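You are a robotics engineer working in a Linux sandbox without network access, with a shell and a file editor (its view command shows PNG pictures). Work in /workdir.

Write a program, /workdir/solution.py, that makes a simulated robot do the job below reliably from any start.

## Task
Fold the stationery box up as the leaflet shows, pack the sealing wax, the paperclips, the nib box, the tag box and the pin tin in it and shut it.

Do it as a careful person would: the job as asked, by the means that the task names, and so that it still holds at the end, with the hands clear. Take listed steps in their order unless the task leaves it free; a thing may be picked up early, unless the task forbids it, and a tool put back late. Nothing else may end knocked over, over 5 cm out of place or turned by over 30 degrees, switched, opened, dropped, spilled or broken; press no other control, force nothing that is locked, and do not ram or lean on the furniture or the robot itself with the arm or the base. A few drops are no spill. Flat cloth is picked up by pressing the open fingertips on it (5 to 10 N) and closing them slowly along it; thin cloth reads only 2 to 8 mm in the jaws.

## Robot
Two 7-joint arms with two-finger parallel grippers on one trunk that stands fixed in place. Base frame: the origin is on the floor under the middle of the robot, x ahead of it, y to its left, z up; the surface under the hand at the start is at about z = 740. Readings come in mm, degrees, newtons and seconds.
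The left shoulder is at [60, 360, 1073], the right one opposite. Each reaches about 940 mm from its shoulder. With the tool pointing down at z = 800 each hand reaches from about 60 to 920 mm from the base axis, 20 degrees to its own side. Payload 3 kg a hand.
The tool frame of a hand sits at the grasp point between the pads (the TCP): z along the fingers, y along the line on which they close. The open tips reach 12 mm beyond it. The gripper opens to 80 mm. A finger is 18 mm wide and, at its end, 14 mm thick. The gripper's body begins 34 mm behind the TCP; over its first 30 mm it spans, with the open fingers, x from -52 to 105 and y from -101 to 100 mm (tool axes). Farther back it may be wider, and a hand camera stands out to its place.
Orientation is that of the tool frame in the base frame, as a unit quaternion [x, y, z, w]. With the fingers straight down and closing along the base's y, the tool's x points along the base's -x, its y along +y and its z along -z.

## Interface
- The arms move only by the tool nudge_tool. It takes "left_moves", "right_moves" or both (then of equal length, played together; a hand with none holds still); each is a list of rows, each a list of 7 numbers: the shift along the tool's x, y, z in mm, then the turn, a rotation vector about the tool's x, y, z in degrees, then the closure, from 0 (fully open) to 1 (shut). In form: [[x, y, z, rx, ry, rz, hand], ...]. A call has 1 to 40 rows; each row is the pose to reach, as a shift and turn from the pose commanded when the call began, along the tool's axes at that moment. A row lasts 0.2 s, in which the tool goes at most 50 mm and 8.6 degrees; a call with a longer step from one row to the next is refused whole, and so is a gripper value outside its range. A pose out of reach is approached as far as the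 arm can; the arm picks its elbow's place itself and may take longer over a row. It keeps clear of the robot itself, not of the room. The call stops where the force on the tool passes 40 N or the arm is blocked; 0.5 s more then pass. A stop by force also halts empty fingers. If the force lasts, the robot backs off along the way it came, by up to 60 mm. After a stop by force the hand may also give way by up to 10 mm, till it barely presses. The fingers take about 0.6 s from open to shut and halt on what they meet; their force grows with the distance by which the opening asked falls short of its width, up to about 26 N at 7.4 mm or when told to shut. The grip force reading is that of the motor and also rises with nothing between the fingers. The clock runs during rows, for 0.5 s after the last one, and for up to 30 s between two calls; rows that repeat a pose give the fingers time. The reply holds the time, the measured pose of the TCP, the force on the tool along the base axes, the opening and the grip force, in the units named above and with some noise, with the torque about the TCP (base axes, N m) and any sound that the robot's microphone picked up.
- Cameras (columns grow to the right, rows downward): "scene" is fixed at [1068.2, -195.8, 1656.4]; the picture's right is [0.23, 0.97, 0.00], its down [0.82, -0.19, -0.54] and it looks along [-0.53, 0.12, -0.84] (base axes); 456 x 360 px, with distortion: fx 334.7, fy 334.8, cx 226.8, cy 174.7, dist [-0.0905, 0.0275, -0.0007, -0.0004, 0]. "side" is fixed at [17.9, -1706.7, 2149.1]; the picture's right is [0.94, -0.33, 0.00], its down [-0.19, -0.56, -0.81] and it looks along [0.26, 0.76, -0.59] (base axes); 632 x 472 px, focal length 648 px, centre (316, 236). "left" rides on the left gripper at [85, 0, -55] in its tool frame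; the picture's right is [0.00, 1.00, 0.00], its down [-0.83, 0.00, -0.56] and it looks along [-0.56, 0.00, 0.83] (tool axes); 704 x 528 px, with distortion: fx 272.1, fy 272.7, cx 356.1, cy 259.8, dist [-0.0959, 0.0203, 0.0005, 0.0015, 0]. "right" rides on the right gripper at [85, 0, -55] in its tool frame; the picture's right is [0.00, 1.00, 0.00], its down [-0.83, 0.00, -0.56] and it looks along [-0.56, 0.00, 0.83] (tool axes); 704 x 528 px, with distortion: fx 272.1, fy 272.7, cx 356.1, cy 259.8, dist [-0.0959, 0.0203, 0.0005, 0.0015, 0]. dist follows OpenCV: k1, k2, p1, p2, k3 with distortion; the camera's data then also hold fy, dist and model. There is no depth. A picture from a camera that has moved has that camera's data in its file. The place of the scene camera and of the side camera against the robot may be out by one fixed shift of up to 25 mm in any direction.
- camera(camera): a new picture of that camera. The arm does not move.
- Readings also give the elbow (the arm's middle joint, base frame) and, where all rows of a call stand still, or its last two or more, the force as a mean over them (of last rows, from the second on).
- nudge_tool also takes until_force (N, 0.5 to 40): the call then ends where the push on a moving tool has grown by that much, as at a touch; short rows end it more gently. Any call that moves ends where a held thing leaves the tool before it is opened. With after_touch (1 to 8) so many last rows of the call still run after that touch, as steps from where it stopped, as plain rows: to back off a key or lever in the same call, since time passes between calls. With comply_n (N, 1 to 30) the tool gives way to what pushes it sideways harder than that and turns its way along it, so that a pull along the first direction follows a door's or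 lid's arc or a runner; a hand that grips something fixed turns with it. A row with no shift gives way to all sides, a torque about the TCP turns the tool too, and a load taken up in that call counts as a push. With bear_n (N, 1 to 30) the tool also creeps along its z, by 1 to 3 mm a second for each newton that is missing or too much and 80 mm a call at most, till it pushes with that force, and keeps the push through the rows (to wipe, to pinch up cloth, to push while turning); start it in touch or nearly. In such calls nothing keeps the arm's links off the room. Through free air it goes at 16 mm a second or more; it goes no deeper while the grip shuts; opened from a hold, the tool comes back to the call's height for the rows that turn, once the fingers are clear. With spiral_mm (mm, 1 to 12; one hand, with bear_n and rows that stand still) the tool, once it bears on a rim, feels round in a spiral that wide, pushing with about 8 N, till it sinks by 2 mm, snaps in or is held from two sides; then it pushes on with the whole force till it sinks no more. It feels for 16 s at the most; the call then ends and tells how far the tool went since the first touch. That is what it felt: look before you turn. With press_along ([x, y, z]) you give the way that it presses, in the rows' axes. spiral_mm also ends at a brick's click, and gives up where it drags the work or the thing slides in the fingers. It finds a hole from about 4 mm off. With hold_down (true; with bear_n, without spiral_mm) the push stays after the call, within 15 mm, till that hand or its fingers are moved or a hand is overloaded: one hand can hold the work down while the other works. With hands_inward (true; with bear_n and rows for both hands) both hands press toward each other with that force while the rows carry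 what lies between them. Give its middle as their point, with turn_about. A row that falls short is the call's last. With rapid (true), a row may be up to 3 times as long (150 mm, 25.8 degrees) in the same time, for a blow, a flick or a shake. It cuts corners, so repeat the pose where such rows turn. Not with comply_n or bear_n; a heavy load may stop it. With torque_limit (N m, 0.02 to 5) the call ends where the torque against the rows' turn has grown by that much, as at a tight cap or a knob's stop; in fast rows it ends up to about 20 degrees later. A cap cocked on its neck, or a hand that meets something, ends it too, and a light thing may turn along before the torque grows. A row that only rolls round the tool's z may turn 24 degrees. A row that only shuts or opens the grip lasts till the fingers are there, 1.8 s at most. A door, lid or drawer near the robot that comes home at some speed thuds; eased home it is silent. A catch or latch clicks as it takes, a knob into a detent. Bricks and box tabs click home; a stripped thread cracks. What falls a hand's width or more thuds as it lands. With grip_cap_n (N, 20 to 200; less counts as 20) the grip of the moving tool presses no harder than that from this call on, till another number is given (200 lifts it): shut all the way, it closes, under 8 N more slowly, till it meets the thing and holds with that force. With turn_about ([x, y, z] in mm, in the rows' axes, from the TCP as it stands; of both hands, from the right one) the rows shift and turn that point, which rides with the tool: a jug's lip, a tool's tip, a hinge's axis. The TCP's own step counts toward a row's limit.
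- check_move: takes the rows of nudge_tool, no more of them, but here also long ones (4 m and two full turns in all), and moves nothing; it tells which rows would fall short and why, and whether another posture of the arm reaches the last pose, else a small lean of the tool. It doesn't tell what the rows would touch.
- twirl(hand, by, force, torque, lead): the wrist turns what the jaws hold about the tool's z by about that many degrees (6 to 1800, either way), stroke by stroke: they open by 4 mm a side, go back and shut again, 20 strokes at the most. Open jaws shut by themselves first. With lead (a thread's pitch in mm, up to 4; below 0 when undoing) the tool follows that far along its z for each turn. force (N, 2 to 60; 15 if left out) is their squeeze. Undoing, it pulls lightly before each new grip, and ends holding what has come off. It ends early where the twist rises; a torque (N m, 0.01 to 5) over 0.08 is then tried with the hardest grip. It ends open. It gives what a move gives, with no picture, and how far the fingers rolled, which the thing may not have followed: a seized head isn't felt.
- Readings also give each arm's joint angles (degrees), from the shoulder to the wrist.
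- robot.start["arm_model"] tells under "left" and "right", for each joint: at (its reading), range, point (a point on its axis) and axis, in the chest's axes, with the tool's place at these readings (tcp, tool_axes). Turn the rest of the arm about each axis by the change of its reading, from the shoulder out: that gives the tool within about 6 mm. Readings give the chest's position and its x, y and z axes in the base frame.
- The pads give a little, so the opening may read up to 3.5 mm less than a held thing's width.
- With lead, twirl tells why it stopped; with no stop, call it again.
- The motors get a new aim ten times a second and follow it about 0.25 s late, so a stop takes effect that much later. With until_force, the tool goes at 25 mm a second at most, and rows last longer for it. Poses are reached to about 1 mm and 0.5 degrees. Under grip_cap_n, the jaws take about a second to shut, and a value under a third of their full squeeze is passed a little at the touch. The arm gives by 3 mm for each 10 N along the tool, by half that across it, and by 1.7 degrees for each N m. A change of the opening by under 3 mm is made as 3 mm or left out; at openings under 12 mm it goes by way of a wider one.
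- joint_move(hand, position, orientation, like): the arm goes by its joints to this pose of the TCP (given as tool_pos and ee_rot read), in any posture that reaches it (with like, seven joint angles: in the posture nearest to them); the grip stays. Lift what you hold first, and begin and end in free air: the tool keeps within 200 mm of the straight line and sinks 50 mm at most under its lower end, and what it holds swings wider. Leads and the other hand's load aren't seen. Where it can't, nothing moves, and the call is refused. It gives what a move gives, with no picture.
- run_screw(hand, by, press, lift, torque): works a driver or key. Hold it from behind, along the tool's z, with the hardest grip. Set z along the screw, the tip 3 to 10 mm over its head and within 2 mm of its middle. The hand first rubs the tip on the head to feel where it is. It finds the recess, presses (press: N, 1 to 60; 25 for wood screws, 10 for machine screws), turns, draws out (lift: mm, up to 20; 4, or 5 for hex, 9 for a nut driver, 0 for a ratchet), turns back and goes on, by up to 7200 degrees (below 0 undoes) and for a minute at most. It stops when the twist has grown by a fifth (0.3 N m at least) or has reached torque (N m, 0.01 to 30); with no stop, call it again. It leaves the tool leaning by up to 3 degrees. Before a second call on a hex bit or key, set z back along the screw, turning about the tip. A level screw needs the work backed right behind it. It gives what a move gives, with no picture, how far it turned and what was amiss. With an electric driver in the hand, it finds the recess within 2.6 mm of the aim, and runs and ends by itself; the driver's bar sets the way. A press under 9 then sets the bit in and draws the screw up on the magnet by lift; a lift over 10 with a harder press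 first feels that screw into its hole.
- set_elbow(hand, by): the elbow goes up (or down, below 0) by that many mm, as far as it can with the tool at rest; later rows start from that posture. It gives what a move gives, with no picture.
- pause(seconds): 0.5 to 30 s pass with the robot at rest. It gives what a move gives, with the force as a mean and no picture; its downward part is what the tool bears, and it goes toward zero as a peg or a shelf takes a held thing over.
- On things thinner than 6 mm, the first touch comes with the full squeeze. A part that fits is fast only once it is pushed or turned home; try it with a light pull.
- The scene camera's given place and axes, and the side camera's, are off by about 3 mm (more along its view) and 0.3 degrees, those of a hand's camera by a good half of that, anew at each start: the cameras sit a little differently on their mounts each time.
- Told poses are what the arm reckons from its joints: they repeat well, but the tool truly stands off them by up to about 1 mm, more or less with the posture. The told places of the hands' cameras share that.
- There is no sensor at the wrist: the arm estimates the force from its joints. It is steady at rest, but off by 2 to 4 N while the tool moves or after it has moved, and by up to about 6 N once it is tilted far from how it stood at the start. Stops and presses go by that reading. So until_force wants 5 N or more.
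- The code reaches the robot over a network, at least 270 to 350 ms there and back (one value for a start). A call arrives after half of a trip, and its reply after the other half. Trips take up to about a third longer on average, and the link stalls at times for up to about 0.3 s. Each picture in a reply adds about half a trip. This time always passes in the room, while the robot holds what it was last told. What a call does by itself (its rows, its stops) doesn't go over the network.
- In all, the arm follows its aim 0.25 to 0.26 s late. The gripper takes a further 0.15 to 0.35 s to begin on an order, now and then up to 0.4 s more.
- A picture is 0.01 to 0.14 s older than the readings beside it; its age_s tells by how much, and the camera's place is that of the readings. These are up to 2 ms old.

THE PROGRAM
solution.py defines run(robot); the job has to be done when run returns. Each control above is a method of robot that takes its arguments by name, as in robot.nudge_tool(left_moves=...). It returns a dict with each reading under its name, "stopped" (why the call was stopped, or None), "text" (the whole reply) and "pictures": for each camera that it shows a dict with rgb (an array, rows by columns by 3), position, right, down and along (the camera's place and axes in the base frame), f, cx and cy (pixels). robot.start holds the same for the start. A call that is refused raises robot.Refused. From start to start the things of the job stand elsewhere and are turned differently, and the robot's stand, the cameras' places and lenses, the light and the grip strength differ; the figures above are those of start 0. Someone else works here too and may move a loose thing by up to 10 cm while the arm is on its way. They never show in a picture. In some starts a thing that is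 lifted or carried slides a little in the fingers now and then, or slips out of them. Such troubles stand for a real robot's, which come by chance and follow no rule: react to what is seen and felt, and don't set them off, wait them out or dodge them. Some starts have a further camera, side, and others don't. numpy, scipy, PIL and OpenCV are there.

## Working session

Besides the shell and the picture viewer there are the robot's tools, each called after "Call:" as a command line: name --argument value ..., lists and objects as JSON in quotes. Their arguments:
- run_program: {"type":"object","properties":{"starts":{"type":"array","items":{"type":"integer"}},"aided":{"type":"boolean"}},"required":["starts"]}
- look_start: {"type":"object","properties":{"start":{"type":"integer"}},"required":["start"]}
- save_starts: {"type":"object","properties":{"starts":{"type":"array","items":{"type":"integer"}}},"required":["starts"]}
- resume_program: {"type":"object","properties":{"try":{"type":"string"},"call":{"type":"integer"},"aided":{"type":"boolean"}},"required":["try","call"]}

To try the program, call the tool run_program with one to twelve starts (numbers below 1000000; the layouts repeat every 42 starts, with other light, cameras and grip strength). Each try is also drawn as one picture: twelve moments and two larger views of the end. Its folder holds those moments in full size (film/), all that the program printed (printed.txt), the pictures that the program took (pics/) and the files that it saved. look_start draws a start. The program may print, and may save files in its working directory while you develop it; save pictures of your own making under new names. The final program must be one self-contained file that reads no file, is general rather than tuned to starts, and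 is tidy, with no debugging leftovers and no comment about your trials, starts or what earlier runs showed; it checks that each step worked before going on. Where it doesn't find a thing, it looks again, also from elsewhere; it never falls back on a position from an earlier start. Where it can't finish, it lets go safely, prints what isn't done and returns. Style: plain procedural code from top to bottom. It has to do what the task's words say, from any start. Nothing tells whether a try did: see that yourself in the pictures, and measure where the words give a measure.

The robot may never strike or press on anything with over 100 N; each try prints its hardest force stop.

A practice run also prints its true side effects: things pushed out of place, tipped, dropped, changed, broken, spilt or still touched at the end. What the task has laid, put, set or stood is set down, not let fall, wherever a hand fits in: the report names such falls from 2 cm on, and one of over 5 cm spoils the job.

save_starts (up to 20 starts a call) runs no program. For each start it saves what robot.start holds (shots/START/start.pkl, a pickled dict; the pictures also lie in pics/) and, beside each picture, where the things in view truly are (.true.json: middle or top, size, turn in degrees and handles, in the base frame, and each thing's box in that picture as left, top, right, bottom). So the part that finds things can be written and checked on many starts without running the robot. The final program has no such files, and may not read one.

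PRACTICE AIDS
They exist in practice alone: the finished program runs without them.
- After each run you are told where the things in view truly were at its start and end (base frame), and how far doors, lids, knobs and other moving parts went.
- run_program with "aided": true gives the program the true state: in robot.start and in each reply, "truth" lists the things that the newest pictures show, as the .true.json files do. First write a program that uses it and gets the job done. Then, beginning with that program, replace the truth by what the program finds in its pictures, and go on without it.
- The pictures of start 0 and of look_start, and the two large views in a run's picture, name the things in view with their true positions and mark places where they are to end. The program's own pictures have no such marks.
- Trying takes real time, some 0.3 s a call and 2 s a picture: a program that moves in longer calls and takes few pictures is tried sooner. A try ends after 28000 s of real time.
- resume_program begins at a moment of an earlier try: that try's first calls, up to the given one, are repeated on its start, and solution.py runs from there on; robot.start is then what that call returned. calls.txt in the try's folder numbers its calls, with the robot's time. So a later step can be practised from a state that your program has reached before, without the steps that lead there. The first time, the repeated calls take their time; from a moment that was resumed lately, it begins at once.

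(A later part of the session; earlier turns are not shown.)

```bash
cd /workdir && cat tq.py | head -50; cat src/20_vision.py
```

```text
from tl import *
from multiprocessing import Pool
import tl
NEW=tl.thing_evidence
src=open('src_116/20_vision.py').read(); exec(src[src.index('def thing_evidence'):src.index('def overlap')],vars(tl)); OLD=tl.thing_evidence
def one(d):
    out=[]
    st=list(pickle.load(open(d+'/states.pkl','rb')).values())[0]; job.to_edge=np.float64(st['to_edge']); job.to_obstacle=np.float64(st['to_obstacle']); job.stands=st.get('stands',[])
    top=job.to_edge>0; job.table_top=GRID[top][ConvexHull(GRID[top][:, :2]).vertices]
    last=None; k=0
    for L in looks(d[5:],'things'):
        if len(L['pics'])!=3:
            k+=1
            if k%8!=1: continue
        if not L['names']: continue
        job.box=L['box']; job.things=dict(L['things'])
        if last!=L['n']: vs=views_of(L); last=L['n']
        for name in L['names']:
            t=L['truth'].get(name)
            if not t: continue
            es=[]
            for v in (OLD,NEW):
                tl.thing_evidence=v; s=tl.find_thing(vs,name,L['tumbled'])
                es.append(np.linalg.norm(frame_of(s)[0]-t['centre']) if s else np.nan)
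            out.append((d[5:],L['n'],name,len(vs),'tumbled' if 3<t['tilt'] or t['centre'][2]>756 else 'in' if t['centre'][2]>751 else 'out',es))
    return out
if __name__=='__main__':
    cv2.setNumThreads(0)
    R=[o for r in Pool(2).map(one,[d for p in sys.argv[1].split(',') for d in sorted(glob.glob('runs/'+p))],1) for o in r]
    for name in THINGS:
        for kind in ('in','out','tumbled'):
            E=np.array([o[5] for o in R if o[2]==name and o[4]==kind])
            if len(E): print(name,kind,len(E),'rms',np.sqrt(np.nanmean(E**2,0)),'max',np.nanmax(E,0),'none',np.isnan(E).sum(0))
    for o in R:
        if np.isnan(o[5]).sum()==1 or abs(o[5][0]-o[5][1])>2.5: print(o[:5],np.array(o[5]))
# ------------------------------------------------------------------ vision

NEAREST = 10
BOX_STEPS = {'x': 8, 'y': 8, 'yaw': 3}
FLAT_STEPS = {'x': 6, 'y': 6, 'yaw': 14}
TUMBLED_STEPS = {**FLAT_STEPS, 'z': 6, 'pitch': 14, 'bank': 14}
FINE_SCALES = 1, 0.5, 0.25, 0.1
CELL = 5
GRID = np.stack(np.meshgrid(np.arange(250., 1100, CELL), np.arange(-750., 950, CELL), TABLE,
                            indexing='ij'), -1)[:, :, 0]


def table_tint(tint):
    """The commonest colour among the teal pixels."""
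    teal = tint[(tint[:, 0] < -0.1) & (tint[:, 1] > tint[:, 0] + 0.03)]
    if len(teal) < 1000:
        raise Trouble('the table is not in view')
    middle = np.median(teal, 0)
    for _ in range(5):
        middle = np.median(teal[np.linalg.norm(teal - middle, axis=1) < 0.15], 0)
    return middle


def make_view(hand, picture, pose):
    """A hand camera's picture without distortion, sorted by colour relative to the table's."""
    lens = np.array([[picture['f'], 0, picture['cx']],
                     [0, picture.get('fy', picture['f']), picture['cy']], [0, 0, 1]])
    rgb = cv2.undistort(np.asarray(picture['rgb'], np.float32), lens,
                        np.array(picture.get('dist', np.zeros(5)), float))
    view = SimpleNamespace(hand=hand, lens=lens, shape=rgb.shape[:2], position=vec(*picture['position']),
                           axes=np.array([picture[key] for key in ('right', 'down', 'along')], float))
    view.clear = cv2.dilate(silhouette(view, hand_solids(pose)[:3]), None, iterations=7) == 0

    logs = np.log(cv2.GaussianBlur(rgb, (0, 0), 1) + 4)
    tint = logs[..., [0, 2]] - logs[..., [1]]
    if hand not in job.table_tint:
        job.table_tint[hand] = table_tint(tint[view.clear])
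    red, blue = np.moveaxis(tint - job.table_tint[hand], -1, 0)
    colours = {
        'table': np.hypot(red, blue) < 0.15,
        'box': (abs(red - 0.68) < 0.23) & (blue + 0.53 * red < 0.13) & (blue + 2 * red > 0.62),
        'sealing wax': (red > 0.85) & (abs(blue + 0.07 * red) < 0.14),
        'paperclips': (red < 0.25) & (blue < -0.17),
        'nib box': (red > 0.3) & (blue < -0.6) & (blue + 2 * red < 0.55),
        'tag box': (red < 0.25) & (blue > 0.3),
        'pin tin': (red > 0.45) & (blue > 0.25),
    }
    colours['bare'] = (~np.any(list(colours.values()), axis=0) & (np.hypot(red, blue) > 0.26)
                       & ~ndimage.binary_dilation(colours['table'] | colours['box']))
    view.colours = {name: mask & view.clear for name, mask in colours.items()}
    balanced = (rgb + 4) / np.exp(np.insert(job.table_tint[hand], 1, 0))
    view.contrast = cv2.GaussianBlur(balanced, (0, 0), 0.7).std(axis=2)
    return view


def take_view(hand):
    return make_view(hand, job.robot.camera(camera=hand)['pictures'][hand], measured(hand))


def in_camera(view, points, state=None):
    """Base-frame points in a camera's axes. Keys (hand, 0..5) hold the error of its mount."""
    mount = [(state or {}).get((view.hand, k), job.mount.get((view.hand, k), 0.)) for k in range(6)]
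    return ((points - view.position) @ view.axes.T - mount[:3]) @ turn(mount[3:], 0.1)


def pixels_of(view, seen):
    return seen[..., :2] / np.maximum(seen[..., 2:], NEAREST) * np.diag(view.lens)[:2] + view.lens[:2, 2]


def sample(image, pixels, order=0):
    return ndimage.map_coordinates(image, [pixels[..., 1], pixels[..., 0]], order=order)


def fill(shape, outlines):
    mask = np.zeros(shape, np.uint8)
    for outline in outlines:
        cv2.fillConvexPoly(mask, cv2.convexHull(np.int32(np.round(outline * 16))), 1, shift=4)
    return mask


def parts_in_front(view, solids, state=None):
    """The solids' corners in the camera's axes, and for each solid the weights on them
    that give the corners of its part in front of the camera."""
    seen = in_camera(view, np.vstack(solids), state)
    depth, single, parts = seen[:, 2] - NEAREST, np.eye(len(seen)), []
    for own in np.split(np.arange(len(seen)), np.cumsum([len(solid) for solid in solids])[:-1]):
        front, behind = own[depth[own] > 0], own[depth[own] <= 0]
        cuts = [(depth[a] * single[b] - depth[b] * single[a]) / (depth[a] - depth[b])
                for a in front for b in behind]
        if len(front):
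            parts.append(np.vstack([single[front], *cuts]))
    return seen, parts


def silhouette(view, solids, state=None):
    seen, parts = parts_in_front(view, solids, state) if solids else (None, [])
    return fill(view.shape, [pixels_of(view, part @ seen) for part in parts])


def box_evidence(view):
    """1 where the picture surely shows card, -1 where it surely shows the table."""
    card, table = (cv2.erode(np.float32(view.colours[name]), None) for name in ('box', 'table'))
    return card - table


def others_than(name):
    return [solids_of(neighbour, state)[0] for neighbour, state in job.things.items()
            if neighbour != name]


def obstacles_to(name):
    """The other things, the panels that stand up and the leaflet's stand."""
    return [ConvexHull(solid) for solid in others_than(name) + solids_of('box', job.box)
            if solid[:, 2].max() > TABLE + 9] + job.stands


def thing_evidence(view, name, point):
    """How much each pixel speaks for a thing near the point; nothing where the box hides it."""
    screens = [solid for solid in solids_of('box', job.box)
               if np.prod((np.array([view.position, point]) - solid[0]) @ (solid[1] - solid[0])) < 0]
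    bare = view.colours['bare'] & (silhouette(view, [job.table_top]) > 0)
    card = ndimage.binary_opening(view.colours['box'], np.ones((5, 5)))
    return np.float32(np.select(*zip(
        (silhouette(view, screens) > 0, 0),
        (view.colours[name], 1),
        (bare & (silhouette(view, others_than(name)) > 0), 0.1),
        (bare, 0.7),
        (card | view.colours['table'], -1),
        (np.any(list(view.colours.values()), axis=0), -0.3))))


def overlap(views, evidence, name, state):
    solids = solids_of(name, state)
    masks = [silhouette(view, solids) for view in views]
    return sum(cv2.mean(image, mask)[0] * cv2.countNonZero(mask)
               for image, mask in zip(evidence, masks))


def climb(score, guesses, steps, scales=(1, 0.5, 0.25)):
    """The state with the highest score that steps from any of the guesses lead to."""
    summits = []
    for state in guesses:
        best = score(state)
        for scale in scales:
            for _ in range(25):
                before = best
                for key, step in steps.items():
                    for change in (scale * step, -scale * step):
                        trial = {**state, key: state[key] + change}
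                        value = score(trial)
                        if value > best + 2:
                            best, state = value, trial
                if best == before:
                    break
        summits.append(state)
    return max(summits, key=score)


def edge_matches(view, state, reach):
    """Points of the box's silhouette, each with the way to the nearest edge in the picture.

    Returns their weights on the panels' corners, their normals and the ways in pixels.
    """
    solids = solids_of('box', state)
    seen, parts = parts_in_front(view, solids, state)
    weights, normals = [np.zeros((0, len(seen)))], [np.zeros((0, 2))]
    for part in parts:
        outline, depths = pixels_of(view, part @ seen), part @ seen[:, 2]
        hull = cv2.convexHull(np.float32(outline), returnPoints=False).ravel()
        for a, b in zip(hull, np.roll(hull, -1)):
            along = outline[b] - outline[a]
            shares = np.linspace(0, 1, int(np.linalg.norm(along) / 3) + 2)[1:-1, None]
            shares = shares[sample(view.clear.view(np.uint8), outline[a] + shares * along) > 0]
            rows = (1 - shares) / depths[a] * part[a] + shares / depths[b] * part[b]
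            weights.append(rows / rows.sum(axis=1, keepdims=True))
            normals.append(np.tile(unit(vec(along[1], -along[0]) + 1e-9), (len(rows), 1)))
    weights, normals = np.vstack(weights), np.vstack(normals)
    points = pixels_of(view, weights @ seen)
    offsets = np.arange(-reach - 4, reach + 4.1, 0.5)
    lines = points[:, None] + offsets[:, None] * normals[:, None]
    card, table = (sample(view.colours[name].view(np.uint8), lines) for name in ('box', 'table'))
    fall = np.maximum(-np.gradient(sample(view.contrast, lines, 1), axis=1), 0)
    strength = fall * np.roll(card, 5, 1) * np.roll(table, -7, 1) * (abs(offsets) <= reach)
    peak = offsets[np.argmax(strength / (reach + abs(offsets)), axis=1)]
    window = fall ** 2 * (abs(offsets - peak[:, None]) <= 1.5) + 1e-9
    ways = window @ offsets / window.sum(axis=1)
    covered = sample(silhouette(view, solids, state), points + 3 * normals)
    keep = (strength.max(axis=1) > 0.2) & (covered == 0)
    return weights[keep], normals[keep], ways[keep]


def along_normals(views, matches, state):
    corners = np.vstack(solids_of('box', state))
    return np.concatenate([
        (pixels_of(view, weights @ in_camera(view, corners, state)) * normals).sum(axis=1)
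        for view, (weights, normals, _) in zip(views, matches)])


def fit_edges(views, state, spreads):
    """Fits the keys of spreads to the box's edges in the views; also tells how many points agree."""
    start, stiffness = state, 1 / np.array(list(spreads.values()), float) ** 2
    for reach in (8, 5, 3, 3):
        matches = [edge_matches(view, state, reach) for view in views]
        ways = np.concatenate([match[2] for match in matches])
        here = along_normals(views, matches, state)
        slopes = np.column_stack([
            10 * (along_normals(views, matches, {**state, key: state[key] + 0.1}) - here)
            for key in spreads])
        gone = np.array([state[key] - start[key] for key in spreads])
        change = np.zeros(len(spreads))
        for _ in range(5):
            trusted = slopes.T / (1 + ((ways - slopes @ change) * 4 / reach) ** 2)
            change = np.linalg.solve(trusted @ slopes + np.diag(stiffness),
                                     trusted @ ways - stiffness * gone)
        state = {**state, **{key: state[key] + step for key, step in zip(spreads, change)}}
    return state, int((abs(ways - slopes @ change) < 1.5).sum())


def from_above(views, colour=None, height=0):
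    """The cells of GRID at which some view shows the colour, or anything, at that height."""
    return np.any([sample(view.colours.get(colour, view.clear).view(np.uint8),
                          pixels_of(view, in_camera(view, GRID + height * UP)))
                   for view in views], axis=0)


def footprint(solids):
    cells = [((solid - GRID[0, 0]) / CELL)[:, 1::-1] for solid in solids]
    return fill(GRID.shape[:2], cells) > 0


def distance_to(cells):
    return CELL * ndimage.distance_transform_edt(~cells) if cells.any() else np.full(cells.shape, 1e3)


def at_points(chart, points):
    """The values that a chart over GRID has under the points."""
    cells = (points - GRID[0, 0])[:, :2].T / CELL
    return ndimage.map_coordinates(chart, cells, order=1, mode='nearest')


def patches(cells):
    """The connected parts of the cells, largest first."""
    labels, _ = ndimage.label(cells)
    return [labels == k + 1 for k in np.argsort(-np.bincount(labels.ravel())[1:])[:6]]


def find_blank(views):
    """Finds the flat blank, and on its outline how the cameras sit on their mounts."""
    card = patches(ndimage.binary_opening(from_above(views, 'box'), iterations=4))
    if not card or card[0].sum() * CELL ** 2 < 60000:
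        raise Trouble('the blank is not in view')
    points = GRID[card[0]]
    long_axis = np.linalg.eigh(np.cov(points.T))[1][:, -1]
    guesses = []
    for to_lid in (long_axis, -long_axis):
        x, y, _ = points.mean(axis=0) - 60 * to_lid
        guesses.append({'x': x, 'y': y, 'yaw': np.degrees(np.arctan2(-to_lid[0], to_lid[1]))})
    covering = partial(overlap, views, [box_evidence(view) for view in views], 'box')
    mount = {(hand, k): 0. for hand in SIDE_OF for k in range(6)}
    state, agreeing = fit_edges(views, {**climb(covering, guesses, BOX_STEPS), **mount},
                                {**dict.fromkeys(BOX_STEPS, 20), **dict.fromkeys(mount, 0.5)})
    if agreeing < 500:
        raise Trouble('the outline of the blank is unclear')
    job.mount = {key: state.pop(key) for key in mount}
    job.box = state


def wedge_on(base):
    """The hull of a stand on these points whose board leans away from the robot."""
    heights = np.minimum(2 * (base[:, 0] - base[:, 0].min()) + 10, 330)
    points = np.vstack([base, base + np.outer(heights, UP)])
    return ConvexHull(points[ConvexHull(points).vertices])


def find_table(views):
    """Charts how far each cell is from the table's edge and from what stands on the table."""
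    bare, blank = from_above(views, 'table'), distance_to(footprint(solids_of('box', job.box))) < 12
    flat = patches(ndimage.binary_opening(bare | blank, iterations=2))[0]
    top = footprint([GRID[ndimage.binary_opening(flat & bare)]])
    covered = top & from_above(views) & ~flat
    job.table_top = GRID[top][ConvexHull(GRID[top][:, :2]).vertices]
    job.to_edge = distance_to(~top) - distance_to(top)
    job.to_obstacle = distance_to(ndimage.binary_propagation(
        distance_to(~covered) > 55, mask=ndimage.binary_opening(covered, iterations=4)))
    job.stands = [wedge_on(GRID[patch]) for patch in patches(job.to_obstacle <= 15)]


def fit_thing(views, name, guesses, tumbled=False):
    """The state, near one of the guesses, in which the views show the thing; else None.

    If it may have tumbled, it is also tried on top of another thing, on its edge and aslant.
    """
    def propped(trial):
        sunk = solids_of(name, guesses[0])[0][:, 2].min() - solids_of(name, trial)[0][:, 2].min()
        return {**trial, 'z': trial['z'] + max(sunk, 0)}

    def covering(trial):
        return overlap(views, evidence, name, propped(trial))

    evidence = [thing_evidence(view, name, frame_of(guesses[0])[0]) for view in views]
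    state = climb(covering, guesses, FLAT_STEPS, FINE_SCALES)
    if tumbled:
        stacked = {**state, 'z': state['z'] + 19}
        on_edge = [{**state, 'bank': 90, 'yaw': yaw} for yaw in (0, 60, 120)]
        aslant = [{**stacked, 'pitch': pitch, 'bank': bank}
                  for pitch in (-45, 0, 45) for bank in (-60, 0, 60)]
        for rivals, steps in (([stacked, *on_edge], FLAT_STEPS), (aslant, TUMBLED_STEPS)):
            rival = propped(climb(covering, rivals, steps, FINE_SCALES))
            crowded = room_between(solids_of(name, state), obstacles_to(name)) < -4
            state = rival if crowded or covering(rival) > 1.07 * covering(state) else state
    least = 0.5 if name == 'pin tin' else 0.9
    coloured = overlap(views, [np.float32(image > least) for image in evidence], name, state)
    visible = overlap(views, [np.float32(image != 0) for image in evidence], name, state)
    return state if coloured > 0.15 * visible + 10 else None


def find_thing(views, name, tumbled):
    """Where the thing lies, or None. A tin that has turned over shows only bare metal."""
    length, width, tall = THINGS[name]
    cells, free = length * width / CELL ** 2, (job.to_edge > 0) & (job.to_obstacle > 0)
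    coloured = ndimage.binary_closing(from_above(views, name, tall) & free, iterations=2)
    spots = [patch for patch in patches(coloured)[:3] if patch.sum() > 0.12 * cells]
    if name == 'pin tin' and name in job.things:
        bare = ndimage.binary_opening(from_above(views, 'bare', tall), np.ones((5, 5)))
        enclosed = bare & ~ndimage.binary_propagation(~free, mask=bare)
        spots += [patch for patch in patches(enclosed) if patch.sum() < 2.5 * cells]
    for patch in spots:
        x, y, _ = GRID[patch].mean(axis=0)
        z = tall / 2 + CARD * (footprint(solids_of('box', job.box))[patch].mean() > 0.5)
        state = fit_thing(views, name, [{'x': x, 'y': y, 'z': z, 'yaw': yaw} for yaw in (0, 60, 120)],
                          tumbled)
        if state:
            return state
    return None


def find_things(views, names, tumbled=False):
    """Notes where those of the things lie that the views show; returns the others."""
    found = {name: find_thing(views, name, tumbled) for name in names}
    job.things.update({name: state for name, state in found.items() if state})
    return [name for name in names if not found[name]]


def measure_box(views, expected=None):
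    """Fits the box's place, and the angles of the back wall and of the panels that have moved.

    A panel keeps its expected angle unless the silhouette speaks against that.
    """
    evidence = [box_evidence(view) for view in views]
    expected = expected or ({'back': job.box['back']} if 'back' in job.box else {})

    def score(state):
        surprise = sum(abs(state[panel] - angle) for panel, angle in expected.items())
        return overlap(views, evidence, 'box', state) - 3 * surprise

    guesses = [{**job.box, **{panel: part * angle for panel, angle in expected.items()}}
               for part in ((1, 0.6, 0.1) if expected else (1,))]
    panels = dict.fromkeys(expected, 12)
    spreads = {**dict.fromkeys(guesses[0], 1), **dict.fromkeys(BOX_STEPS, 5)}
    state, agreeing = max((fit_edges(views, climb(score, guesses, steps), spreads)
                           for steps in (panels, {**BOX_STEPS, **panels})), key=lambda fit: fit[1])
    if agreeing < 60:
        raise Trouble('the outline of the box is unclear')
    job.box = {**job.box, **{key: state[key] for key in (*BOX_STEPS, *panels)}}


def look(expected=None):
    """Measures the box with both cameras and returns their views."""
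    views = [take_view(hand) for hand in SIDE_OF]
    measure_box(views, expected)
    return views
```

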